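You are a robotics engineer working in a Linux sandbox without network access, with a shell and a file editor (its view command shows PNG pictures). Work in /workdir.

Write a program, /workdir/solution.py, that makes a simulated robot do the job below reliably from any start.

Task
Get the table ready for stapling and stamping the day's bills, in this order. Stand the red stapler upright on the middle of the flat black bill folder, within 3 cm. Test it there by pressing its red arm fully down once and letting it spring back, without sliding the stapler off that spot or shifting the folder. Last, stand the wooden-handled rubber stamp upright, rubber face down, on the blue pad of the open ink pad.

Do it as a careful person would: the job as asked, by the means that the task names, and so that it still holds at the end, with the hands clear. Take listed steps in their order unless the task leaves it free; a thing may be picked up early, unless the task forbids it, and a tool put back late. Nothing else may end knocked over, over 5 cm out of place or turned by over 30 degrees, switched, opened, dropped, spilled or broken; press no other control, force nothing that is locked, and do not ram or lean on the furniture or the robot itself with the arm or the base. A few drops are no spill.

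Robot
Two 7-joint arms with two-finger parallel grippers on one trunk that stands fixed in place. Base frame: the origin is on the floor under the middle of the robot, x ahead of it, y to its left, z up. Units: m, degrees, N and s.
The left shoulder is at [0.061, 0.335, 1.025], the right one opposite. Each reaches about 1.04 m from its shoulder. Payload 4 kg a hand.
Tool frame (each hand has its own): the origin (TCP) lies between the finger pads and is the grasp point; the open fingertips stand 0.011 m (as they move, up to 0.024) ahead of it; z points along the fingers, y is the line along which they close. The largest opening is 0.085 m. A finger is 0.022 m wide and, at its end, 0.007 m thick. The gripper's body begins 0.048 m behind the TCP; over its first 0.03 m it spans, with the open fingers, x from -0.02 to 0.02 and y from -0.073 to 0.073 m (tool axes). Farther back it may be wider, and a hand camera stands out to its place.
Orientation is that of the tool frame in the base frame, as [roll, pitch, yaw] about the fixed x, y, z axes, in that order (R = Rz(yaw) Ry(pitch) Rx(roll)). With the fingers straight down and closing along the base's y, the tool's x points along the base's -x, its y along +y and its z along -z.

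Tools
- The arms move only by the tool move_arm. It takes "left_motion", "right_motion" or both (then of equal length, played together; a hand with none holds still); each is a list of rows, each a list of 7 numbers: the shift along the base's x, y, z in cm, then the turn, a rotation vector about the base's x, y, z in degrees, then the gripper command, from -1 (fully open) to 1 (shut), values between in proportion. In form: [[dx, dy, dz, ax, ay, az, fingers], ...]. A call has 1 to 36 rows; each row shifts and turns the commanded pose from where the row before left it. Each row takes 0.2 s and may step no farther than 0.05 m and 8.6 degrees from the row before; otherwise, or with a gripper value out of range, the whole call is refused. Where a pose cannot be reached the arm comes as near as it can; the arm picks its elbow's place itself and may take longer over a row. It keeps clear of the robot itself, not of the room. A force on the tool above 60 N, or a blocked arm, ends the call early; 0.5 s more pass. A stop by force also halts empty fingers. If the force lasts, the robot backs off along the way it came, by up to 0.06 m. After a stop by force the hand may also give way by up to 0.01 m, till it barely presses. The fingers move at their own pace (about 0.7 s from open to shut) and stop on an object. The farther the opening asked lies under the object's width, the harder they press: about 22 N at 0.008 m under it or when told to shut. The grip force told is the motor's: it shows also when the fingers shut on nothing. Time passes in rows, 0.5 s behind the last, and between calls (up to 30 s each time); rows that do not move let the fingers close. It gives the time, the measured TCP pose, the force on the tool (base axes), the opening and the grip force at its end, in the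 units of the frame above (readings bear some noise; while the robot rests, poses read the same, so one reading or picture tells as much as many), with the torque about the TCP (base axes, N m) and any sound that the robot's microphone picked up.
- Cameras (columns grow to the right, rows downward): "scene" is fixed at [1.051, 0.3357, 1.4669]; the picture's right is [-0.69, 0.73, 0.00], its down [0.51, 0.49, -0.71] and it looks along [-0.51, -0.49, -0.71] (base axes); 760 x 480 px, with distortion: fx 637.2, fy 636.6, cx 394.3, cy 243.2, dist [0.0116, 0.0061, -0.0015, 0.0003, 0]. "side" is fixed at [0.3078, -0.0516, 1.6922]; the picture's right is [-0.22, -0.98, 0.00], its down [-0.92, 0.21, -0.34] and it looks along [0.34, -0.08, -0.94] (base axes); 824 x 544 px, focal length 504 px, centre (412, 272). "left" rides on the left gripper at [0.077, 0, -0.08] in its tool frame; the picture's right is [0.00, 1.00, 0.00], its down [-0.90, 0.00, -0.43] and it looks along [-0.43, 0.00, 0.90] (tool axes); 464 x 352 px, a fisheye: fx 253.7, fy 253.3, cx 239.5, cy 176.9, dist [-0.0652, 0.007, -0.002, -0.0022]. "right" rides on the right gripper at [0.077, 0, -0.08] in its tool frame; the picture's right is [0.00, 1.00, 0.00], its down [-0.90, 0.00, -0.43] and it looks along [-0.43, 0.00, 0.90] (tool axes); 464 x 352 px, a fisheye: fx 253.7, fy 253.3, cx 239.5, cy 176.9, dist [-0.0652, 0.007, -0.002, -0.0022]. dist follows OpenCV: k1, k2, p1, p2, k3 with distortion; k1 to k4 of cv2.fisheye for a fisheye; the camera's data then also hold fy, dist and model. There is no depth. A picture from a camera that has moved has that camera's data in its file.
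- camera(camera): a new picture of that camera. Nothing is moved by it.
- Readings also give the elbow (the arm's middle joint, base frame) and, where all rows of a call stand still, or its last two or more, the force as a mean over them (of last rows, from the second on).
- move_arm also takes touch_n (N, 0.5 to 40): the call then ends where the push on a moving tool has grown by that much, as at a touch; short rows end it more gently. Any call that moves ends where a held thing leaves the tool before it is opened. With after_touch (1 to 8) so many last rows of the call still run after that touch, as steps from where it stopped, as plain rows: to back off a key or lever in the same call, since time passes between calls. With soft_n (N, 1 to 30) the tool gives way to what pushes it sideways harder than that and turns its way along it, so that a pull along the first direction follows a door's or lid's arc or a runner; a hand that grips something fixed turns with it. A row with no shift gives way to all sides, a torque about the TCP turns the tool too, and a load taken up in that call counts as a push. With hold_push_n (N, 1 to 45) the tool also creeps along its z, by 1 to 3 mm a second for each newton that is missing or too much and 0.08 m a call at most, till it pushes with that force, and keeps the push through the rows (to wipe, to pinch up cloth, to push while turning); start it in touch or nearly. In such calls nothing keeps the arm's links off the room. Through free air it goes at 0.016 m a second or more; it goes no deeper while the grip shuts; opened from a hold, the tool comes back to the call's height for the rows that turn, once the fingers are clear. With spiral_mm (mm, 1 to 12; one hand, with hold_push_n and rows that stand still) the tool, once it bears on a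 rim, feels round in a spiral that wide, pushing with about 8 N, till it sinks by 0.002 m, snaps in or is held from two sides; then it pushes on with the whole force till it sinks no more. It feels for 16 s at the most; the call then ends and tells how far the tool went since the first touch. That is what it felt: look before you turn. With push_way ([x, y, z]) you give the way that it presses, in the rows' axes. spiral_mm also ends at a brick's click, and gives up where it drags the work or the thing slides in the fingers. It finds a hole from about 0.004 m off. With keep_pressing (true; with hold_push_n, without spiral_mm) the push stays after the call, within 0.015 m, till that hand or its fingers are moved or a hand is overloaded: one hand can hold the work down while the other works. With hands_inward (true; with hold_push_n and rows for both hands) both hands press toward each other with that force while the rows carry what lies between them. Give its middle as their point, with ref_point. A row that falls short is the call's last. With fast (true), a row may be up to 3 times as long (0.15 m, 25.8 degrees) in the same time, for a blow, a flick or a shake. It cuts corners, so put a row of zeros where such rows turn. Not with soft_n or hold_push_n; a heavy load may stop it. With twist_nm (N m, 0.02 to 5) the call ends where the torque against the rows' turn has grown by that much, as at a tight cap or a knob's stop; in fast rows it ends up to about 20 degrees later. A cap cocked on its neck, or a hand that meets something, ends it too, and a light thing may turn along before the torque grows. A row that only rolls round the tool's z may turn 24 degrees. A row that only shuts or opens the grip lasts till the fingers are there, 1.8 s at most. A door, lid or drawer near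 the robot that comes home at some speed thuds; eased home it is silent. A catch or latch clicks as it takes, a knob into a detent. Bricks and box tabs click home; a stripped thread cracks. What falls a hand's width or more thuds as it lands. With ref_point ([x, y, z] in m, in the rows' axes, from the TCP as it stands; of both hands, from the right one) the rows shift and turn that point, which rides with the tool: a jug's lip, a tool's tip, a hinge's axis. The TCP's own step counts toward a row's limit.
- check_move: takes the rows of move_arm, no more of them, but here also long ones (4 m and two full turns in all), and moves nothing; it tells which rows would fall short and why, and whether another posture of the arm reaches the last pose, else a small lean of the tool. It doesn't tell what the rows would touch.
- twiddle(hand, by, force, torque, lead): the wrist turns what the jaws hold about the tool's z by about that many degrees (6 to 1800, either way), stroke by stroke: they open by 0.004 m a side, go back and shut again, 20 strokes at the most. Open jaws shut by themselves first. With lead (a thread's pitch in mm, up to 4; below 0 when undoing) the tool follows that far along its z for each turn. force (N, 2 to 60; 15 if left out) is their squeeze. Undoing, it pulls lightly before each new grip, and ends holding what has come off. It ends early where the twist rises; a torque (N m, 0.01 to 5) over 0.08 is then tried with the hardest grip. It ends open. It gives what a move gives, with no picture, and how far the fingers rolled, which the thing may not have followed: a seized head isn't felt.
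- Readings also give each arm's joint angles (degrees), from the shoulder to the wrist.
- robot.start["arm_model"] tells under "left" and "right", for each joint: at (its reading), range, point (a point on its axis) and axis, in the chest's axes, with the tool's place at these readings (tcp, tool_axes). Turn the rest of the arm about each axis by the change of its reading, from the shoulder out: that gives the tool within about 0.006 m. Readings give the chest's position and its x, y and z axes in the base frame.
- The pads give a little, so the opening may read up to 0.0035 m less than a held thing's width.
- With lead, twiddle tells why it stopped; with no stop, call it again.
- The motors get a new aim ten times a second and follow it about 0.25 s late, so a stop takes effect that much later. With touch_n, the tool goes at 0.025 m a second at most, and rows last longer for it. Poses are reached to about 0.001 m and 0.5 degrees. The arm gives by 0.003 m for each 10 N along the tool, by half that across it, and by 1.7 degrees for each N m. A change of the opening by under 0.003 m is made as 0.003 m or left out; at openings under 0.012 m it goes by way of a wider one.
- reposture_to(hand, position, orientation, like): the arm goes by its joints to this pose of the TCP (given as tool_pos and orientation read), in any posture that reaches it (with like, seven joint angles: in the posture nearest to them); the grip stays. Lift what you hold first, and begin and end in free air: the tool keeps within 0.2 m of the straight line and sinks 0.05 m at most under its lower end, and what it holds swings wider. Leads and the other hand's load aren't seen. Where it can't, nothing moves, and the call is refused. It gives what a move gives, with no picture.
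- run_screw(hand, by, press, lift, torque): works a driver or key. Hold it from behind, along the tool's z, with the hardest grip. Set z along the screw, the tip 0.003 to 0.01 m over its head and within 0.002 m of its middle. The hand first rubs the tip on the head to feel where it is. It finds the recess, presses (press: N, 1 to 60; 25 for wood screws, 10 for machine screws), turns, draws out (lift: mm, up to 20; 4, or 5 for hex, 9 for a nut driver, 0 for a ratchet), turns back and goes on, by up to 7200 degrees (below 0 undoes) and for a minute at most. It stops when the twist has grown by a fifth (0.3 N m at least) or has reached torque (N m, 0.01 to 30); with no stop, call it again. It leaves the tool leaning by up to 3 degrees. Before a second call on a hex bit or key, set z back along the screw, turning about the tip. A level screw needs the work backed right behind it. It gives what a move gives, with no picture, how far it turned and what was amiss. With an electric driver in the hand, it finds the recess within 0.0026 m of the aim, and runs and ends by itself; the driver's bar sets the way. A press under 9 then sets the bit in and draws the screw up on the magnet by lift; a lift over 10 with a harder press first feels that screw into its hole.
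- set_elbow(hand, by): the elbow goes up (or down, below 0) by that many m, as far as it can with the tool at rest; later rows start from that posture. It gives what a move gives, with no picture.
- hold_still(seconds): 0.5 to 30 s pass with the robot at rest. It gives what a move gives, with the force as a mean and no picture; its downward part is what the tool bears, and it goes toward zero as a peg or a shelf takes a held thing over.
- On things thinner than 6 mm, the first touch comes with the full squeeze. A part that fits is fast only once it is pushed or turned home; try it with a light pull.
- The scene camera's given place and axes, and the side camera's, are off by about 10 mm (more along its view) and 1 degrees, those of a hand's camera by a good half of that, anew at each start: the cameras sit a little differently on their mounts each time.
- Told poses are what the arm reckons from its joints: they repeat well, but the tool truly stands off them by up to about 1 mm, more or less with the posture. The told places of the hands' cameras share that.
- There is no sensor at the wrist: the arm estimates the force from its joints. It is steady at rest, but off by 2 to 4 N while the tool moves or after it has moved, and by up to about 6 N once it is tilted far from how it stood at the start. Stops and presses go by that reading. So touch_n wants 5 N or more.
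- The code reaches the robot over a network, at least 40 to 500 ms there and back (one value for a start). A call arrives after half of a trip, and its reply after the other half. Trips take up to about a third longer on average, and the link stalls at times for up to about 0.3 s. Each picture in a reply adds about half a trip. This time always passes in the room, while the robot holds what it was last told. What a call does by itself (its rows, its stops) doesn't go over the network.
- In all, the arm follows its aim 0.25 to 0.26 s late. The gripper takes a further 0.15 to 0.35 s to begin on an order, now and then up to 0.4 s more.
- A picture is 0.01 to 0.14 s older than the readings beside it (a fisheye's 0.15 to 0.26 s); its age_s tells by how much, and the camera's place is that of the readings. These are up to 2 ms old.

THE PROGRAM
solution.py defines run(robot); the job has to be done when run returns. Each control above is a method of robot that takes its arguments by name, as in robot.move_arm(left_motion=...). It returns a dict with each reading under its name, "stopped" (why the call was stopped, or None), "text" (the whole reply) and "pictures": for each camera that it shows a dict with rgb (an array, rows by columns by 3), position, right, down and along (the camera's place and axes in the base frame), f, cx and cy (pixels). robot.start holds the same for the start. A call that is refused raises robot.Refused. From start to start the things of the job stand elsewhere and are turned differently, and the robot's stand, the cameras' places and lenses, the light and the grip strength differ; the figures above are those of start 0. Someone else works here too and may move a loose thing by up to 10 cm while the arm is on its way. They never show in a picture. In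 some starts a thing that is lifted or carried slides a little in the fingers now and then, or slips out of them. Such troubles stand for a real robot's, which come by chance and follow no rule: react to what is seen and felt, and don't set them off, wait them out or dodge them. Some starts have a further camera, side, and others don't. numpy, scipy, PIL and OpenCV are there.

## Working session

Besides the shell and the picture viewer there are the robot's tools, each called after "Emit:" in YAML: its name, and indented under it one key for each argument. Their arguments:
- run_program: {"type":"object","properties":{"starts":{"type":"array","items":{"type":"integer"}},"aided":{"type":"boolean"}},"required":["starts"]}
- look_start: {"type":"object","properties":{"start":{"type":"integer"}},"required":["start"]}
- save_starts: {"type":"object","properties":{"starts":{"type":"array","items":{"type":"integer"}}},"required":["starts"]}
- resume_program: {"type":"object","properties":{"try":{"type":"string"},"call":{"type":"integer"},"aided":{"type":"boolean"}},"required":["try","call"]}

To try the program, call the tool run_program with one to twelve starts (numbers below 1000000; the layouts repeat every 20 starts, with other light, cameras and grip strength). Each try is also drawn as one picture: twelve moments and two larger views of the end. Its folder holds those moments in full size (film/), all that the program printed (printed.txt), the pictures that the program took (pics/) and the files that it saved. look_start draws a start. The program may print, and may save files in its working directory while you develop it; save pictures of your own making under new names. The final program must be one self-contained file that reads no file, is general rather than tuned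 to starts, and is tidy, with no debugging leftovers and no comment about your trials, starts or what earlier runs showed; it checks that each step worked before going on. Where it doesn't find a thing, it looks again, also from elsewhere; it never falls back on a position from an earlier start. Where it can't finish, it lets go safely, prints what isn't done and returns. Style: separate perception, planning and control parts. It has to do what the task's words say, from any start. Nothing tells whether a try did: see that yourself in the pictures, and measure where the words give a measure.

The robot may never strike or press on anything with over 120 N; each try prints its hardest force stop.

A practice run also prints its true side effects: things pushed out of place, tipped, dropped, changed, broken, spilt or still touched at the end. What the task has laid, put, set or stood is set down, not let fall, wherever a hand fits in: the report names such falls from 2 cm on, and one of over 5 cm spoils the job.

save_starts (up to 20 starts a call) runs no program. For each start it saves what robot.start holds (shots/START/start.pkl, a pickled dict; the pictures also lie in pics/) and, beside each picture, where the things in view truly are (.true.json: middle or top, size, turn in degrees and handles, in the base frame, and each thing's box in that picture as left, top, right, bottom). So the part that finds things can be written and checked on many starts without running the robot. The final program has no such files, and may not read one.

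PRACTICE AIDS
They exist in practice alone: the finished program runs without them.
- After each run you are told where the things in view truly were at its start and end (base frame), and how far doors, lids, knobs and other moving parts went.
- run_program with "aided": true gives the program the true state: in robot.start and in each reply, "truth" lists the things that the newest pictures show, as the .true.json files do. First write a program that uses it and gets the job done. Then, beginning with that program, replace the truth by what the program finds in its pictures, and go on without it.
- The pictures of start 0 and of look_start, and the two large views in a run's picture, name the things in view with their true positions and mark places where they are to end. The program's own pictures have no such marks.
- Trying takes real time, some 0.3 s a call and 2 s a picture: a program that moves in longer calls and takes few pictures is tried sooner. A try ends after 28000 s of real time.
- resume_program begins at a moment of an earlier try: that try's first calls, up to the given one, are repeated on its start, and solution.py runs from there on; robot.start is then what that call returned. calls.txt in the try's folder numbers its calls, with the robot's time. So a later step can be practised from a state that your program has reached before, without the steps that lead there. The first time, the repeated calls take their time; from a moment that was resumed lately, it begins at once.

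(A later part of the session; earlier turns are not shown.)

```bash
cd /workdir; ls runs/008_start4; grep -v "^>" runs/008_start4/debug.txt | head -n 95 | cut -c1-190
```

```text
calls.txt
debug.txt
film
film.png
log.pkl
pics
printed.txt
solution.py
  #1 t1.9 move_arm left n6  pos[0.5015, 0.21, 1.1202] rpy[-180.0, 0.0, 180.0] F[0.7, -1.1, -1.6] w0.0851 g0  
  #2 t3.7 move_arm right n5  pos[0.4243, -0.1778, 1.1205] rpy[180.0, 0.0, -180.0] F[-0.6, 1.1, -1.3] w0.0851 g0  
  #3 camera left
  #4 camera right
  #5 t7.6 move_arm right n11  pos[0.408, -0.485, 1.1187] rpy[-180.0, -0.0, 120.0] F[-0.3, 2.5, -0.8] w0.0851 g0  
  #6 camera scene
  #7 camera side
  #8 t11.4 move_arm left n11  pos[0.5351, -0.0001, 1.119] rpy[180.0, 10.0, 180.0] F[-0.3, -0.9, -0.2] w0.0851 g0  
  #9 camera left
  #10 t16.4 move_arm left n19  pos[0.6273, 0.0532, 1.1206] rpy[-180.0, -20.0, -80.0] F[1.5, -0.8, -0.9] w0.0851 g0  
  #11 camera left
    survey 7.1s
      potted tree@(0.543,-0.357,0.750) h0 tilt0 fit0.00 sh0.00 m0.00 ERR(4,-2,0)/0 ttilt0
      napkin dispenser@(0.496,-0.243,0.750) h170 tilt0 fit0.00 sh0.00 m0.00 ERR(-3,-8,0)/4 ttilt0
      stapler@(0.572,0.038,0.750) h91 tilt0 fit0.00 sh0.00 m0.00 ERR(-2,-2,0)/1 ttilt0
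      bill folder@(0.348,-0.053,0.750) h5 tilt0 fit0.00 sh0.00 m0.00 ERR(-1,-3,0)/1 ttilt0
      stamp@(0.678,-0.026,0.750) h25 tilt0 fit0.00 sh0.00 m0.00 ERR(-0,-3,0)/0 ttilt0
      ink pad@(0.651,-0.134,0.750) h14 tilt0 fit0.00 sh0.00 m0.00 ERR(-1,-2,0)/-0 ttiltNone
  #12 t27.6 move_arm left n12  pos[0.3479, -0.053, 0.9895] rpy[-180.0, 0.0, -80.0] F[-0.3, -1.1, 0.5] w0.0851 g0  
  #13 camera left
    update 0.1s mount[-0.0, -0.2, 0.4, -0.0, 0.0, 0.0]
      bill folder@(0.354,-0.061,0.750) h4 tilt0 fit0.79 sh1.00 m0.00 ERR(5,-11,0)/-0 ttilt0
  #14 t30.8 move_arm left n9  pos[0.5716, 0.0383, 0.9903] rpy[180.0, -0.0, -80.0] F[0.0, -1.3, 0.5] w0.0851 g0  
  #15 camera left
    update 0.5s mount[-0.0, -2.0, 4.1, 0.1, 0.0, 0.0]
      stapler@(0.578,0.032,0.750) h90 tilt0 fit0.73 sh1.00 m0.00 ERR(4,-8,0)/-0 ttilt0
      stamp@(0.684,-0.031,0.750) h24 tilt0 fit0.84 sh1.00 m0.00 ERR(6,-8,0)/-1 ttilt0
  #16 t36.0 move_arm left n17  pos[0.5778, 0.0324, 0.9304] rpy[-180.0, 0.0, -180.0] F[0.7, -0.4, -0.1] w0.0851 g0  
  #17 camera left
    update 0.6s mount[2.7, 2.8, 9.4, -0.1, 0.1, 0.0]
      stapler@(0.573,0.040,0.750) h90 tilt0 fit0.95 sh1.00 m0.00 ERR(-1,-0,0)/-0 ttilt0
      GONE bill folder
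      stamp@(0.678,-0.025,0.750) h23 tilt0 fit0.65 sh1.00 m0.00 ERR(0,-2,0)/-2 ttilt0
      ink pad@(0.651,-0.132,0.750) h14 tilt0 fit0.99 sh0.66 m0.00 ERR(-1,0,0)/-0 ttiltNone
  #18 t41.1 move_arm left n15  pos[0.5736, 0.0361, 0.8862] rpy[180.0, 0.0, -90.0] F[-1.0, -1.0, 2.1] w0.0851 g0  
  #19 camera left
    update 0.7s mount[2.9, 2.7, 11.0, -0.1, 0.1, 0.0]
      stapler@(0.574,0.039,0.750) h90 tilt0 fit0.84 sh1.00 m0.00 ERR(-0,-1,0)/-0 ttilt0
      bill folder@(0.346,-0.050,0.750) h4 tilt0 fit0.99 sh0.41 m0.00 ERR(-3,0,0)/-0 ttilt0
      stamp@(0.677,-0.024,0.750) h25 tilt0 fit0.83 sh1.00 m0.00 ERR(-1,-1,0)/-0 ttilt0
  #20 t43.8 move_arm left n1  pos[0.5737, 0.0363, 0.8861] rpy[180.0, 0.0, -90.0] F[-0.9, -1.0, 2.1] w0.0643 g0  
  #21 t45.2 move_arm left n3  pos[0.5737, 0.0362, 0.8861] rpy[180.0, 0.0, -90.0] F[-0.9, -1.1, 2.1] w0.0643 g0  
  #22 t50.2 move_arm left n21 {'touch_n': 6.0} pos[0.5734, 0.0365, 0.7902] rpy[180.0, 0.0, -90.0] F[1.5, -0.7, 0.9] w0.0643 g0  
  #23 camera left
  #24 t52.7 move_arm left n1  pos[0.5737, 0.0365, 0.7907] rpy[180.0, 0.0, -91.0] F[1.4, -0.9, 1.2] w0.0349 g27  
  #25 t54.7 move_arm left n6  pos[0.5742, 0.0369, 0.8248] rpy[180.0, 0.0, -91.0] F[1.7, -0.3, -3.1] w0.0349 g27  
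  #26 camera left
    in hand 0.1s stapler@(0.573,0.039,0.786) h90 tilt1 fit0.95 sh0.40 m0.00 ERR(-0,-0,2)/-0 ttilt0 moved[-0.9, -0.7, 2.3] turned[-1.2, 0.8, 0.4]
    update 0.1s mount[2.9, 2.7, 11.0, -0.1, 0.1, 0.0]
      stamp@(0.678,-0.024,0.750) h24 tilt0 fit0.81 sh0.87 m0.00 ERR(0,-1,0)/-1 ttilt0
  #27 t59.3 move_arm left n16  pos[0.3458, -0.0527, 0.8238] rpy[-179.0, 1.0, -86.0] F[0.8, -1.2, -2.8] w0.0349 g27  
  #28 camera left
    in hand 0.1s stapler@(0.346,-0.050,0.785) h94 tilt1 fit0.92 sh0.41 m0.00 ERR(-0,-1,1)/-0 ttilt1 moved[1.1, -0.0, 0.2] turned[0.1, -1.3, -0.3]
    update 0.1s mount[2.9, 2.7, 11.0, -0.1, 0.1, 0.0]
      GONE bill folder
Setback: the bill folder is not under the stapler.
  #29 t63.1 move_arm left n11  pos[0.4958, -0.031, 0.8235] rpy[180.0, 1.0, -90.0] F[-2.0, -1.3, -2.2] w0.0349 g28  
  #30 camera left
    in hand 0.1s stapler@(0.495,-0.028,0.785) h90 tilt1 fit0.95 sh0.40 m0.00 ERR(0,-1,2)/0 ttilt1 moved[-0.4, 0.1, 0.1] turned[0.3, 0.8, 0.1]
    update 0.1s mount[2.9, 2.7, 11.0, -0.1, 0.1, 0.0]
      GONE bill folder
  #31 t65.7 move_arm left n6  pos[0.4954, -0.0312, 0.8033] rpy[-180.0, 1.0, -90.0] F[-0.7, -0.5, -2.6] w0.0349 g27  
  #32 t68.2 move_arm left n11 {'touch_n': 5.0} pos[0.4956, -0.0303, 0.7913] rpy[180.0, 1.0, -90.0] F[-0.5, -2.0, -1.4] w0.0349 g27 stopped in row 8 (left hand): the force on the tool changed
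  #33 t69.8 move_arm left n7 {'touch_n': 5.0} pos[0.496, -0.0303, 0.7911] rpy[-180.0, 1.0, -90.0] F[-0.5, -1.4, -2.2] w0.0349 g27 stopped in row 4 (left hand): the force on the tool changed 
  #34 t71.2 move_arm left n1  pos[0.4959, -0.0304, 0.7912] rpy[-179.0, 1.0, -90.0] F[-0.1, -1.4, -0.3] w0.0643 g0  
  #35 t73.8 move_arm left n9  pos[0.4948, -0.0327, 0.8861] rpy[-180.0, 1.0, -90.0] F[-1.7, -0.5, -1.0] w0.0643 g0  
  #36 t75.1 move_arm left n1  pos[0.4948, -0.0329, 0.8862] rpy[-180.0, 1.0, -90.0] F[-1.6, -0.7, -0.9] w0.0851 g0  
  #37 camera left
    update 1.0s mount[3.2, 2.9, 11.0, -0.1, -0.0, -0.1]
      stapler@(0.495,-0.027,0.750) h90 tilt0 fit0.85 sh1.00 m0.00 ERR(-1,-0,0)/-0 ttilt0
      bill folder@(0.348,-0.052,0.750) h4 tilt0 fit0.69 sh0.74 m0.00 ERR(-1,-2,0)/-0 ttilt0
      stamp@(0.677,-0.024,0.750) h26 tilt0 fit0.78 sh1.00 m0.00 ERR(-1,-1,0)/1 ttilt0
      ink pad@(0.652,-0.132,0.750) h14 tilt0 fit0.91 sh0.97 m0.00 ERR(0,0,0)/-0 ttiltNone
  #38 t79.7 move_arm left n8  pos[0.3472, -0.0517, 0.9896] rpy[180.0, -0.0, -100.0] F[1.9, -1.9, 0.7] w0.0851 g0  
  #39 camera left
    update 0.8s mount[3.0, 2.9, 11.0, -0.1, 0.0, -0.2]
      stapler@(0.496,-0.027,0.750) h90 tilt0 fit0.97 sh0.87 m0.00 ERR(-0,-0,0)/-0 ttilt0
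      bill folder@(0.347,-0.052,0.750) h4 tilt0 fit0.80 sh1.00 m0.00 ERR(-2,-2,0)/0 ttilt0
  #40 t83.1 move_arm left n7  pos[0.4967, -0.0271, 0.9905] rpy[180.0, 0.0, -100.0] F[-0.5, -1.5, -1.0] w0.0851 g0  
  #41 camera left
    update 0.9s mount[3.1, 2.7, 11.1, -0.2, 0.0, -0.2]
      stapler@(0.495,-0.028,0.750) h90 tilt0 fit0.90 sh1.00 m0.00 ERR(-1,-1,0)/-0 ttilt0
      bill folder@(0.348,-0.051,0.750) h4 tilt0 fit0.68 sh0.86 m0.00 ERR(-1,-1,0)/-0 ttilt0
      stamp@(0.677,-0.024,0.750) h28 tilt0 fit0.76 sh1.00 m0.00 ERR(-1,-1,0)/3 ttilt0
      ink pad@(0.652,-0.132,0.750) h14 tilt0 fit0.95 sh1.00 m0.00 ERR(-0,0,0)/-0 ttiltNone
  #42 t88.7 move_arm left n17  pos[0.4946, -0.027, 0.9302] rpy[180.0, 0.0, 0.0] F[0.6, -1.8, 0.1] w0.0851 g0  
  #43 camera left
    update 1.0s mount[3.1, 2.6, 11.2, -0.2, 0.1, -0.2]
      stapler@(0.495,-0.028,0.750) h90 tilt0 fit0.97 sh1.00 m0.00 ERR(-1,-1,0)/-0 ttilt0
      bill folder@(0.347,-0.050,0.750) h4 tilt0 fit0.66 sh0.80 m0.00 ERR(-2,-0,0)/-0 ttilt0
      ink pad@(0.653,-0.132,0.750) h14 tilt0 fit0.99 sh0.44 m0.00 ERR(1,0,0)/0 ttiltNone
  #44 t94.3 move_arm left n15  pos[0.4943, -0.0304, 0.8866] rpy[-180.0, -0.0, 90.0] F[0.7, -0.6, 0.8] w0.0851 g0  
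  #45 camera left
    update 1.2s mount[2.5, 2.0, 11.5, -0.3, 0.1, -0.3]
      stapler@(0.496,-0.028,0.750) h90 tilt0 fit0.86 sh1.00 m0.00 ERR(-0,-1,0)/-0 ttilt0
```

```bash
cd /workdir && grep -v "^>" runs/008_start10/debug.txt | head -n 40 | cut -c1-190; tail -5 runs/008_start10/debug.txt; echo; grep -v "^>" runs/008_start9/debug.txt | sed -n '25,130p' | cut -c1-170
```

```text
  #1 t2.0 move_arm left n7  pos[0.5113, 0.1824, 1.1201] rpy[-180.0, 0.0, 180.0] F[0.8, -0.6, -0.8] w0.0852 g0  
  #2 t3.8 move_arm right n6  pos[0.5098, -0.1879, 1.1202] rpy[-180.0, 0.0, 180.0] F[0.2, -0.8, -0.7] w0.0852 g0  
  #3 camera left
  #4 camera right
  #5 t6.8 move_arm right n11  pos[0.4091, -0.4859, 1.1205] rpy[-180.0, 0.0, 120.0] F[0.2, 0.6, -1.3] w0.0852 g0  
  #6 camera scene
  #7 camera side
  #8 t9.5 move_arm left n9  pos[0.5352, -0.0002, 1.1199] rpy[180.0, 10.0, -180.0] F[1.6, -1.1, 1.1] w0.0852 g0  
  #9 camera left
  #10 t14.0 move_arm left n19  pos[0.6278, 0.0531, 1.1203] rpy[-180.0, -20.0, -80.0] F[-0.6, -1.1, 0.1] w0.0852 g0  
  #11 camera left
    survey 8.1s
      potted tree@(0.558,-0.356,0.750) h0 tilt0 fit0.00 sh0.00 m0.00 ERR(-1,-1,0)/0 ttilt0
      napkin dispenser@(0.516,-0.225,0.750) h160 tilt0 fit0.00 sh0.00 m0.00 ERR(-3,10,0)/-6 ttilt0
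      stapler@(0.591,0.045,0.750) h90 tilt0 fit0.00 sh0.00 m0.00 ERR(-3,5,0)/0 ttilt0
      bill folder@(0.384,-0.035,0.750) h4 tilt0 fit0.00 sh0.00 m0.00 ERR(15,15,0)/0 ttilt0
      stamp@(0.763,-0.018,0.750) h142 tilt0 fit0.00 sh0.00 m0.00 ERR(-3,5,0)/-2 ttilt0
      ink pad@(0.710,-0.106,0.750) h0 tilt0 fit0.00 sh0.00 m0.00 ERR(-4,8,0)/0 ttiltNone
  #12 t25.5 move_arm left n11  pos[0.3828, -0.0343, 0.989] rpy[180.0, 0.0, -80.0] F[1.5, -0.1, 0.0] w0.0852 g0  
  #13 camera left
Traceback (most recent call last):
  File "solution.py", line 1544, in run
    try: _run(rec)
         ~~~~^^^^^
  File "solution.py", line 1491, in run
    Job(robot).run()
    ~~~~~~~~~~~~~~^^
  File "solution.py", line 1482, in run
    while steps and self.persist(steps[0][1]):
                    ~~~~~~~~~~~~^^^^^^^^^^^^^
  File "solution.py", line 1466, in persist
    step()
    ~~~~^^
  File "solution.py", line 1530, in g
    t=_tm.process_time(); r=f(self,*a,**k)
                            ~^^^^^^^^^^^^^
  File "solution.py", line 1441, in place_stapler
    self.stand(STAPLER, FOLDER)
    ~~~~~~~~~~^^^^^^^^^^^^^^^^^
  File "solution.py", line 1530, in g
  File "solution.py", line 516, in errors
    return np.r_[0.3 * softened(np.concatenate(found), 300 * reach), values / spread]
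                                ~~~~~~~~~~~~~~^^^^^^^
ValueError: need at least one array to concatenate


    update 0.7s mount[-0.1, -2.1, 4.3, 0.1, 0.1, 0.0]
      stapler@(0.551,-0.067,0.750) h90 tilt0 fit0.66 sh1.00 m0.00 ERR(1,-4,0)/-0 ttilt0
      stamp@(0.552,-0.193,0.750) h69 tilt0 fit0.72 sh0.97 m0.00 ERR(3,-4,0)/-2 ttilt0
      ink pad@(0.751,-0.190,0.750) h73 tilt0 fit0.98 sh0.69 m0.00 ERR(4,-3,0)/0 ttiltNone
  #16 t31.4 move_arm left n17  pos[0.5522, -0.0667, 0.9295] rpy[-180.0, -0.0, -180.0] F[0.0, -0.2, 0.5] w0.0851 g0  
  #17 camera left
    update 0.8s mount[0.4, -0.3, 7.2, -0.1, 0.1, 0.0]
      stapler@(0.550,-0.063,0.750) h90 tilt0 fit0.96 sh1.00 m0.00 ERR(0,-0,0)/0 ttilt0
      stamp@(0.549,-0.189,0.750) h71 tilt0 fit0.77 sh0.96 m0.00 ERR(0,-0,0)/0 ttilt0
  #18 t40.7 move_arm left n36  pos[0.5522, -0.0666, 0.8921] rpy[180.0, 0.0, 53.0] F[0.1, 0.4, 0.5] w0.0851 g0  
  #19 t42.7 move_arm left n7  pos[0.5512, -0.0667, 0.8869] rpy[180.0, 0.0, 91.0] F[-0.1, -0.5, -1.5] w0.0851 g0  
  #20 camera left
    update 0.4s mount[-0.4, -0.6, 7.7, -0.1, 0.1, 0.1]
      stapler@(0.551,-0.064,0.750) h90 tilt0 fit0.82 sh1.00 m0.00 ERR(1,-1,0)/-0 ttilt0
      stamp@(0.549,-0.191,0.750) h70 tilt0 fit0.73 sh0.69 m0.00 ERR(0,-2,0)/-1 ttilt0
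  #21 t44.4 move_arm left n1  pos[0.5513, -0.0667, 0.8871] rpy[180.0, 0.0, 91.0] F[-0.2, -0.5, -1.4] w0.0644 g0  
  #22 t45.6 move_arm left n3  pos[0.5515, -0.0667, 0.8848] rpy[180.0, 0.0, 90.0] F[0.3, -0.1, -1.5] w0.0644 g0  
  #23 t50.1 move_arm left n20 {'touch_n': 6.0} pos[0.5512, -0.0674, 0.792] rpy[-180.0, 0.0, 90.0] F[0.5, -0.3, -0.9] w0.0644 g0  
  #24 camera left
  #25 t52.3 move_arm left n1  pos[0.5512, -0.0672, 0.7924] rpy[180.0, -0.0, 90.0] F[0.6, -0.0, -0.9] w0.0347 g43  
  #26 t54.1 move_arm left n6  pos[0.551, -0.0668, 0.826] rpy[180.0, -0.0, 90.0] F[-0.4, -0.3, -4.4] w0.0347 g43  
  #27 camera left
    in hand 0.0s stapler@(0.551,-0.063,0.786) h90 tilt2 fit0.94 sh0.44 m0.00 ERR(1,-1,2)/0 ttilt1 moved[0.1, 0.4, 1.0] turned[1.0, 0.8, 0.5]
    update 0.0s mount[-0.4, -0.6, 7.7, -0.1, 0.1, 0.1]
  #28 t59.0 move_arm left n21  pos[0.3047, -0.2281, 0.8241] rpy[180.0, 1.0, 83.0] F[1.3, 1.1, -2.5] w0.0347 g43  
  #29 camera left
    in hand 0.0s stapler@(0.305,-0.226,0.784) h83 tilt0 fit0.94 sh0.46 m0.00 ERR(1,-1,2)/0 ttilt1 moved[-0.0, -0.1, 0.2] turned[-0.1, -0.4, -0.0]
    update 0.1s mount[-0.4, -0.6, 7.7, -0.1, 0.1, 0.1]
      bill folder@(0.307,-0.205,0.750) h-7 tilt0 fit0.46 sh0.41 m0.00 ERR(1,18,0)/-0 ttilt0
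  #30 t60.7 move_arm left n4  pos[0.305, -0.2068, 0.8257] rpy[179.0, 1.0, 83.0] F[0.2, -1.1, -2.2] w0.0347 g43  
  #31 camera left
    in hand 0.0s stapler@(0.306,-0.204,0.786) h83 tilt0 fit0.95 sh0.50 m0.00 ERR(1,-1,2)/-0 ttilt1 moved[0.4, 0.1, -0.1] turned[0.0, 0.0, -0.2]
    update 0.2s mount[-0.4, -0.6, 7.7, -0.1, 0.1, 0.1]
      bill folder@(0.271,-0.180,0.750) h-97 tilt0 fit0.54 sh0.64 m0.26 ERR(-35,43,0)/90 ttilt0
  #32 t62.6 move_arm left n5  pos[0.2705, -0.1826, 0.8253] rpy[180.0, 1.0, 82.0] F[1.3, -0.6, -3.3] w0.0347 g43  
  #33 camera left
    in hand 0.0s stapler@(0.271,-0.180,0.785) h83 tilt0 fit0.94 sh0.50 m0.00 ERR(1,-1,2)/-0 ttilt1 moved[-0.2, -0.1, -0.1] turned[-0.1, 0.2, 0.2]
    update 0.0s mount[-0.4, -0.6, 7.7, -0.1, 0.1, 0.1]
      bill folder@(0.270,-0.179,0.750) h-97 tilt0 fit0.58 sh0.61 m0.26 ERR(-36,44,0)/-90 ttilt0
  #34 t64.2 move_arm left n4  pos[0.27, -0.1822, 0.8157] rpy[179.0, 1.0, 83.0] F[0.3, -0.1, -2.3] w0.0347 g42  
  #35 t66.7 move_arm left n11 {'touch_n': 5.0} pos[0.269, -0.1819, 0.8042] rpy[179.0, 1.0, 83.0] F[0.3, 0.6, -2.0] w0.0347 g43 stopped in row 10 (left hand): the force on
  #36 t68.1 move_arm left n6 {'touch_n': 5.0} pos[0.2692, -0.182, 0.8042] rpy[180.0, 1.0, 83.0] F[0.5, 0.0, -1.1] w0.0347 g43 stopped in row 4 (left hand): the force on t
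  #37 t69.3 move_arm left n1  pos[0.2692, -0.182, 0.8042] rpy[180.0, 1.0, 83.0] F[0.4, 0.2, -0.7] w0.0640 g0  
  #38 t71.7 move_arm left n9  pos[0.2682, -0.1806, 0.8994] rpy[179.0, 1.0, 83.0] F[0.5, -0.5, -1.6] w0.0640 g0  
  #39 t73.2 move_arm left n1  pos[0.2682, -0.1806, 0.8993] rpy[180.0, 1.0, 83.0] F[0.4, -0.5, -1.6] w0.0851 g0  
  #40 camera left
    update 0.7s mount[-0.5, -1.0, 7.6, -0.2, 0.2, 0.1]
      stapler@(0.270,-0.179,0.762) h83 tilt0 fit0.77 sh1.00 m0.00 ERR(1,-0,0)/0 ttilt0
      bill folder@(0.310,-0.222,0.750) h-7 tilt0 fit0.74 sh0.86 m0.56 ERR(4,1,0)/0 ttilt0
Setback: the stapler does not stand well on the bill folder yet.
  #41 camera left
    update 0.7s mount[-0.6, -1.4, 7.7, -0.3, 0.2, 0.1]
      stapler@(0.270,-0.179,0.762) h83 tilt0 fit0.77 sh1.00 m0.00 ERR(1,-0,0)/0 ttilt0
      bill folder@(0.310,-0.222,0.750) h-7 tilt0 fit0.75 sh0.86 m0.56 ERR(4,1,0)/0 ttilt0
  #42 t77.0 move_arm left n6  pos[0.3104, -0.2221, 0.9902] rpy[180.0, -0.0, 80.0] F[0.0, 0.7, 0.4] w0.0851 g0  
  #43 camera left
    update 0.9s mount[-0.8, -0.8, 7.7, -0.1, 0.2, 0.3]
      stapler@(0.270,-0.179,0.762) h83 tilt0 fit0.95 sh1.00 m0.00 ERR(1,-0,0)/0 ttilt0
      bill folder@(0.306,-0.223,0.750) h-7 tilt0 fit0.70 sh0.94 m0.56 ERR(0,0,0)/0 ttilt0
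  #44 t79.4 move_arm left n4  pos[0.2692, -0.1796, 1.0018] rpy[-180.0, 0.0, 80.0] F[-0.1, -0.7, 0.2] w0.0851 g0  
  #45 camera left
    update 1.4s mount[-1.2, -0.5, 7.5, -0.0, 0.3, 0.3]
      stapler@(0.269,-0.180,0.762) h84 tilt0 fit0.80 sh1.00 m0.00 ERR(0,-1,0)/1 ttilt0
      bill folder@(0.309,-0.222,0.750) h-7 tilt0 fit0.68 sh1.00 m0.56 ERR(3,1,0)/0 ttilt0
  #46 t85.0 move_arm left n17  pos[0.2691, -0.1797, 0.9417] rpy[-180.0, 0.0, -20.0] F[0.4, 0.2, 0.4] w0.0851 g0  
  #47 camera left
    update 1.0s mount[-0.7, -0.7, 7.8, -0.1, 0.1, 0.1]
      stapler@(0.269,-0.179,0.762) h84 tilt0 fit0.95 sh1.00 m0.00 ERR(-0,0,0)/1 ttilt0
      bill folder@(0.306,-0.223,0.750) h-6 tilt0 fit0.87 sh0.72 m0.56 ERR(-0,0,0)/1 ttilt0
  #48 t89.7 move_arm left n13  pos[0.268, -0.1813, 0.898] rpy[180.0, 0.0, -96.0] F[0.8, 0.1, 0.8] w0.0851 g0  
  #49 camera left
    update 1.1s mount[-0.6, -0.9, 7.8, -0.1, 0.1, 0.1]
      stapler@(0.269,-0.179,0.762) h84 tilt0 fit0.79 sh1.00 m0.00 ERR(-0,0,0)/1 ttilt0
      bill folder@(0.304,-0.224,0.750) h-6 tilt0 fit0.65 sh0.64 m0.56 ERR(-2,-1,0)/1 ttilt0
  #50 t92.2 move_arm left n1  pos[0.268, -0.1813, 0.8982] rpy[180.0, 0.0, -96.0] F[0.7, 0.1, 0.7] w0.0640 g0  
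  #51 t93.4 move_arm left n3  pos[0.269, -0.1817, 0.8972] rpy[180.0, 0.0, -96.0] F[0.3, 0.2, 0.6] w0.0640 g0  
  #52 t98.0 move_arm left n20 {'touch_n': 6.0} pos[0.2689, -0.1817, 0.8026] rpy[180.0, 0.0, -96.0] F[-0.5, -1.0, 0.1] w0.0640 g0  
  #53 camera left
  #54 t100.1 move_arm left n1  pos[0.2689, -0.1815, 0.8029] rpy[180.0, 0.0, -96.0] F[-0.6, -0.8, 0.4] w0.0353 g44  
  #55 t101.7 move_arm left n5  pos[0.2687, -0.1818, 0.8261] rpy[180.0, 0.0, -96.0] F[0.0, -0.6, -4.1] w0.0353 g43  
  #56 camera left
    in hand 0.1s stapler@(0.269,-0.180,0.786) h84 tilt2 fit0.96 sh0.40 m0.00 ERR(-0,-0,1)/-0 ttilt0 moved[-0.1, -1.0, 1.0] turned[-2.1, -0.6, -0.3]
    update 0.1s mount[-0.6, -0.9, 7.8, -0.1, 0.1, 0.1]
  #57 t103.7 move_arm left n6  pos[0.3042, -0.2275, 0.8246] rpy[179.0, 2.0, -96.0] F[-0.4, 0.2, -3.3] w0.0353 g42  
  #58 camera left
    in hand 0.1s stapler@(0.304,-0.224,0.785) h84 tilt0 fit0.96 sh0.41 m0.00 ERR(-0,-0,1)/-0 ttilt2 moved[0.0, -0.1, 0.1] turned[0.2, -0.2, -0.1]
    update 0.2s mount[-0.6, -0.9, 7.8, -0.1, 0.1, 0.1]
      bill folder@(0.301,-0.244,0.750) h-6 tilt0 fit0.45 sh0.41 m0.56 ERR(-5,-20,0)/1 ttilt0
  #59 t105.4 move_arm left n4  pos[0.3015, -0.2471, 0.8247] rpy[179.0, 2.0, -95.0] F[0.6, 0.6, -3.1] w0.0353 g43  
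  #60 camera left
    in hand 0.1s stapler@(0.301,-0.244,0.785) h85 tilt1 fit0.96 sh0.40 m0.00 ERR(-0,-1,1)/-0 ttilt2 moved[-0.6, 0.1, -0.0] turned[0.1, 0.7, 0.2]
    update 0.2s mount[-0.6, -0.9, 7.8, -0.1, 0.1, 0.1]
      bill folder@(0.299,-0.261,0.750) h-6 tilt0 fit0.47 sh0.41 m0.56 ERR(-7,-37,0)/1 ttilt0
  #61 t107.0 move_arm left n3  pos[0.2993, -0.2642, 0.8251] rpy[180.0, 2.0, -96.0] F[0.7, 0.2, -2.7] w0.0353 g43  
  #62 camera left
    in hand 0.1s stapler@(0.299,-0.261,0.785) h84 tilt0 fit0.96 sh0.41 m0.00 ERR(0,-1,1)/-0 ttilt2 moved[0.2, -0.2, 0.0] turned[0.0, -0.2, -0.0]
    update 0.2s mount[-0.6, -0.9, 7.8, -0.1, 0.1, 0.1]
      bill folder@(0.298,-0.276,0.750) h-6 tilt0 fit0.42 sh0.42 m0.56 ERR(-8,-52,0)/1 ttilt0
  #63 t108.5 move_arm left n3  pos[0.2976, -0.279, 0.8242] rpy[179.0, 2.0, -96.0] F[0.5, 0.6, -3.2] w0.0353 g43  
  #64 camera left
    in hand 0.0s stapler@(0.298,-0.276,0.785) h84 tilt0 fit0.96 sh0.40 m0.00 ERR(-0,-1,2)/-0 ttilt2 moved[0.8, 0.3, 0.2] turned[0.1, -0.4, -0.0]
    update 0.1s mount[-0.6, -0.9, 7.8, -0.1, 0.1, 0.1]
      GONE bill folder
Setback: the bill folder is not under the stapler.
  #65 t111.5 move_arm left n11  pos[0.1594, -0.2363, 0.8245] rpy[179.0, 2.0, -90.0] F[0.7, -1.8, -2.3] w0.0353 g43  
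  #66 t115.6 move_arm left n20 {'touch_n': 6.0} pos[0.1587, -0.2356, 0.7825] rpy[179.0, 2.0, -90.0] F[1.0, -0.5, -0.9] w0.0353 g43 stopped in row 18 (left hand): the forc
```

```bash
cd /workdir && for s in 8 11; do echo "== $s"; grep -v "^>" runs/008_start$s/debug.txt | grep -B22 -A14 "not between" | cut -c1-180; done; echo; grep -v "^>" runs/008_start8/debug.txt | grep -B8 -A16 "left the tool; the" | cut -c1-200
```

```text
== 8
    update 0.2s mount[-0.0, 0.7, -1.3, -0.0, 0.0, 0.0]
      bill folder@(0.396,-0.057,0.750) h4 tilt0 fit0.78 sh1.00 m0.00 ERR(-3,-7,0)/0 ttilt0
  #14 t28.0 move_arm left n9  pos[0.6224, 0.0424, 0.9897] rpy[180.0, -0.0, -80.0] F[0.2, -0.1, -0.7] w0.0851 g0  
  #15 camera left
    update 0.6s mount[-0.1, -2.3, 4.8, 0.1, 0.0, 0.0]
      stapler@(0.619,0.035,0.750) h90 tilt0 fit0.78 sh1.00 m0.00 ERR(-5,-5,0)/-0 ttilt0
      stamp@(0.787,-0.022,0.750) h27 tilt0 fit0.72 sh1.00 m0.00 ERR(-2,-5,0)/3 ttilt0
  #16 t32.9 move_arm left n17  pos[0.6195, 0.0351, 0.9286] rpy[180.0, 0.0, 20.0] F[0.3, 0.2, 0.0] w0.0851 g0  
  #17 camera left
    update 0.4s mount[-2.2, -0.0, 7.5, -0.1, -0.2, -0.1]
      stapler@(0.622,0.039,0.750) h90 tilt0 fit0.96 sh1.00 m0.00 ERR(-2,-1,0)/0 ttilt0
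      stamp@(0.789,-0.018,0.750) h25 tilt0 fit0.67 sh0.59 m0.00 ERR(-0,-1,0)/1 ttilt0
      ink pad@(0.692,-0.211,0.750) h2 tilt0 fit0.95 sh1.00 m0.00 ERR(1,0,0)/-0 ttiltNone
  #18 t37.2 move_arm left n13  pos[0.6226, 0.0357, 0.8864] rpy[-180.0, -0.0, 90.0] F[1.5, -1.0, -0.6] w0.0851 g0  
  #19 camera left
    update 0.9s mount[-3.6, -0.8, 7.9, -0.2, -0.0, 0.0]
      stapler@(0.623,0.040,0.750) h90 tilt0 fit0.82 sh1.00 m0.00 ERR(-1,-0,0)/0 ttilt0
      stamp@(0.788,-0.016,0.750) h27 tilt0 fit0.63 sh0.96 m0.00 ERR(-1,1,0)/3 ttilt0
  #20 t39.6 move_arm left n1  pos[0.6226, 0.0356, 0.8864] rpy[-180.0, -0.0, 90.0] F[1.4, -0.9, -0.7] w0.0644 g0  
  #21 t40.8 move_arm left n3  pos[0.6228, 0.0367, 0.8864] rpy[-180.0, -0.0, 90.0] F[1.6, -0.9, -0.9] w0.0644 g0  
  #22 t45.7 move_arm left n21 {'touch_n': 6.0} pos[0.6227, 0.0367, 0.79] rpy[-180.0, 0.0, 90.0] F[-1.2, -0.1, -1.0] w0.0644 g0  
  #23 camera left
Setback: the stapler is not between the fingers.
  #24 t48.4 move_arm left n9  pos[0.6232, 0.0365, 0.8859] rpy[-180.0, 0.0, 90.0] F[-0.6, -0.5, -2.1] w0.0644 g0  
  #25 t49.7 move_arm left n1  pos[0.6231, 0.0364, 0.8858] rpy[-180.0, 0.0, 90.0] F[-0.6, -0.6, -2.3] w0.0851 g0  
  #26 camera left
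    update 0.9s mount[-3.8, -1.0, 8.3, -0.3, -0.0, 0.1]
      stapler@(0.701,0.013,0.750) h115 tilt0 fit0.93 sh0.66 m0.64 ERR(-1,-1,0)/1 ttilt0
      stamp@(0.788,-0.016,0.750) h27 tilt0 fit0.63 sh0.90 m0.00 ERR(-1,1,0)/3 ttilt0
  #27 t53.6 move_arm left n10  pos[0.3962, -0.0507, 0.9899] rpy[180.0, 0.0, 80.0] F[1.3, -0.1, -0.1] w0.0851 g0  
  #28 camera left
    update 0.5s mount[-4.0, -2.0, 8.6, -0.6, 0.0, 0.1]
      bill folder@(0.396,-0.049,0.750) h4 tilt0 fit0.69 sh1.00 m0.00 ERR(-3,1,0)/0 ttilt0
  #29 t56.0 move_arm left n3  pos[0.3965, -0.0497, 0.9897] rpy[-180.0, 0.0, 80.0] F[1.1, 0.0, 0.0] w0.0851 g0  
  #30 camera left
    update 0.6s mount[-4.1, -2.1, 8.4, -0.6, 0.0, 0.1]
      bill folder@(0.396,-0.049,0.750) h4 tilt0 fit0.68 sh1.00 m0.00 ERR(-3,1,0)/0 ttilt0
== 11
      bill folder@(0.424,-0.060,0.750) h4 tilt0 fit0.70 sh1.00 m0.73 ERR(-1,1,0)/0 ttilt0
      stamp@(0.579,-0.032,0.750) h34 tilt0 fit0.68 sh1.00 m0.00 ERR(0,1,0)/0 ttilt0
  #45 t88.8 move_arm left n11  pos[0.676, 0.0561, 0.9399] rpy[-180.0, 0.0, 80.0] F[0.7, -1.6, -0.1] w0.0852 g0  
  #46 camera left
    update 0.8s mount[2.0, 1.1, 5.6, -0.5, 0.2, 0.0]
      stapler@(0.675,0.057,0.750) h90 tilt0 fit0.90 sh1.00 m0.00 ERR(-1,-1,0)/1 ttilt0
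      stamp@(0.578,-0.033,0.750) h31 tilt0 fit0.73 sh0.89 m0.00 ERR(-1,0,0)/-3 ttilt0
  #47 t93.8 move_arm left n17  pos[0.6754, 0.0565, 0.93] rpy[180.0, 0.0, -20.0] F[0.8, 0.8, 1.1] w0.0852 g0  
  #48 camera left
    update 0.9s mount[2.3, 1.2, 5.4, -0.4, 0.0, 0.1]
      stapler@(0.675,0.058,0.750) h90 tilt0 fit0.95 sh1.00 m0.00 ERR(-1,0,0)/1 ttilt0
      stamp@(0.577,-0.034,0.750) h35 tilt0 fit0.64 sh0.80 m0.00 ERR(-2,-1,0)/1 ttilt0
      ink pad@(0.770,-0.137,0.750) h82 tilt0 fit0.99 sh0.55 m0.00 ERR(-0,1,0)/0 ttiltNone
  #49 t98.6 move_arm left n13  pos[0.6749, 0.0707, 0.8845] rpy[-180.0, -10.0, -90.0] F[1.2, -1.7, -0.5] w0.0852 g0  
  #50 camera left
    update 1.2s mount[2.6, 1.3, 5.9, -0.4, -0.0, 0.1]
      stapler@(0.675,0.058,0.750) h89 tilt0 fit0.87 sh1.00 m0.00 ERR(-1,0,0)/0 ttilt0
      stamp@(0.578,-0.034,0.750) h35 tilt0 fit0.63 sh1.00 m0.00 ERR(-1,-1,0)/1 ttilt0
  #51 t101.2 move_arm left n1  pos[0.6749, 0.0707, 0.8848] rpy[-180.0, -10.0, -90.0] F[1.2, -1.7, -0.5] w0.0644 g0  
  #52 t102.4 move_arm left n3  pos[0.6749, 0.0707, 0.8847] rpy[-180.0, -10.0, -91.0] F[0.8, -1.4, 0.1] w0.0644 g0  
  #53 t107.2 move_arm left n21 {'touch_n': 6.0} pos[0.675, 0.0548, 0.7905] rpy[180.0, -10.0, -91.0] F[1.2, -2.3, -0.6] w0.0644 g0  
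  #54 camera left
Setback: the stapler is not between the fingers.
  #55 t109.7 move_arm left n9  pos[0.6761, 0.0714, 0.8849] rpy[-180.0, -10.0, -91.0] F[1.7, -2.6, 0.5] w0.0644 g0  
  #56 t111.0 move_arm left n1  pos[0.6762, 0.071, 0.8846] rpy[180.0, -10.0, -91.0] F[0.3, -1.9, 0.5] w0.0852 g0  
  #57 camera left
    update 1.3s mount[2.6, 1.7, 6.2, -0.3, -0.0, -0.1]
      stapler@(0.671,0.027,0.750) h88 tilt0 fit0.85 sh1.00 m0.81 ERR(-0,0,0)/0 ttilt0
      stamp@(0.579,-0.034,0.750) h35 tilt0 fit0.63 sh1.00 m0.00 ERR(-0,-1,0)/1 ttilt0
  #58 t115.4 move_arm left n11  pos[0.423, -0.0592, 0.9892] rpy[-180.0, 0.0, -100.0] F[0.7, -0.4, -0.9] w0.0852 g0  
  #59 camera left
    update 1.6s mount[3.0, 1.9, 5.9, -0.3, -0.1, -0.1]
      bill folder@(0.428,-0.062,0.750) h4 tilt0 fit0.66 sh1.00 m0.73 ERR(3,-1,0)/0 ttilt0
      stamp@(0.580,-0.032,0.750) h39 tilt0 fit0.72 sh1.00 m0.00 ERR(1,1,0)/5 ttilt0
  #60 t118.8 move_arm left n3  pos[0.4278, -0.0615, 0.9906] rpy[180.0, 0.0, -100.0] F[0.4, -1.0, -1.1] w0.0852 g0  
  #61 camera left
    update 1.5s mount[2.2, 2.3, 5.7, -0.2, 0.1, 0.0]

    update 0.9s mount[-4.1, -1.8, 8.8, -0.5, 0.1, 0.0]
      stapler@(0.700,0.014,0.750) h115 tilt0 fit0.83 sh1.00 m0.64 ERR(-2,0,0)/1 ttilt0
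      stamp@(0.787,-0.016,0.750) h24 tilt0 fit0.71 sh1.00 m0.00 ERR(-2,1,0)/0 ttilt0
  #37 t72.5 move_arm left n1  pos[0.6947, 0.0259, 0.8845] rpy[180.0, -10.0, -65.0] F[1.0, 0.3, -1.0] w0.0644 g0  
  #38 t73.8 move_arm left n3  pos[0.6947, 0.0259, 0.8845] rpy[180.0, -10.0, -65.0] F[0.9, 0.4, -1.0] w0.0644 g0  
  #39 t78.5 move_arm left n20 {'touch_n': 6.0} pos[0.7023, 0.0108, 0.7914] rpy[-180.0, -10.0, -65.0] F[0.7, 0.6, -1.5] w0.0644 g0  
  #40 camera left
  #41 t80.7 move_arm left n1  pos[0.7026, 0.0111, 0.7914] rpy[-180.0, -10.0, -65.0] F[0.5, 1.0, -1.2] w0.0347 g36  
  #42 t83.3 move_arm left n6  pos[0.7036, 0.0098, 0.8307] rpy[-180.0, -10.0, -65.0] F[0.3, 0.8, -0.8] w0.0000 g26 stopped in row 6 (left hand): the held thing left the tool; the commanded pose is now 
Setback: the left hand did not finish a move: stopped in row 6 (left hand): the held thing left the tool; the commanded pose is now the measured one.
  #43 t85.0 move_arm left n1  pos[0.7036, 0.0099, 0.8306] rpy[-180.0, -10.0, -65.0] F[0.2, 0.8, -1.2] w0.0640 g0  
  #44 t87.4 move_arm left n9  pos[0.696, 0.0255, 0.925] rpy[-180.0, -10.0, -65.0] F[0.2, -0.1, -2.4] w0.0640 g0  
  #45 t88.7 move_arm left n1  pos[0.696, 0.0254, 0.925] rpy[-180.0, -10.0, -65.0] F[0.3, -0.1, -2.5] w0.0848 g0  
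  #46 camera left
    update 0.8s mount[-4.2, -1.0, 8.7, -0.3, 0.1, 0.0]
      stapler@(0.699,0.018,0.750) h116 tilt0 fit0.88 sh1.00 m0.00 ERR(-1,0,-0)/1 ttilt0
      stamp@(0.788,-0.016,0.750) h24 tilt0 fit0.86 sh1.00 m0.00 ERR(-1,1,0)/0 ttilt0
  #47 t92.9 move_arm left n12  pos[0.396, -0.0511, 0.9894] rpy[180.0, 0.0, -60.0] F[-0.7, 1.0, -0.6] w0.0848 g0  
  #48 camera left
    update 0.8s mount[-4.1, -1.0, 8.5, -0.3, 0.0, -0.0]
      bill folder@(0.397,-0.051,0.750) h4 tilt0 fit0.73 sh1.00 m0.00 ERR(-2,-1,0)/0 ttilt0
  #49 t95.6 move_arm left n3  pos[0.3973, -0.0511, 0.9904] rpy[180.0, 0.0, -60.0] F[0.6, 0.8, -1.1] w0.0848 g0  
  #50 camera left
    update 0.7s mount[-3.7, -1.2, 8.6, -0.3, -0.1, 0.0]
      bill folder@(0.397,-0.050,0.750) h4 tilt0 fit0.70 sh1.00 m0.00 ERR(-2,-0,0)/0 ttilt0
  #51 t99.5 move_arm left n11  pos[0.6775, 0.0549, 0.9863] rpy[180.0, -10.0, -60.0] F[0.0, 0.3, -0.2] w0.0848 g0  
```

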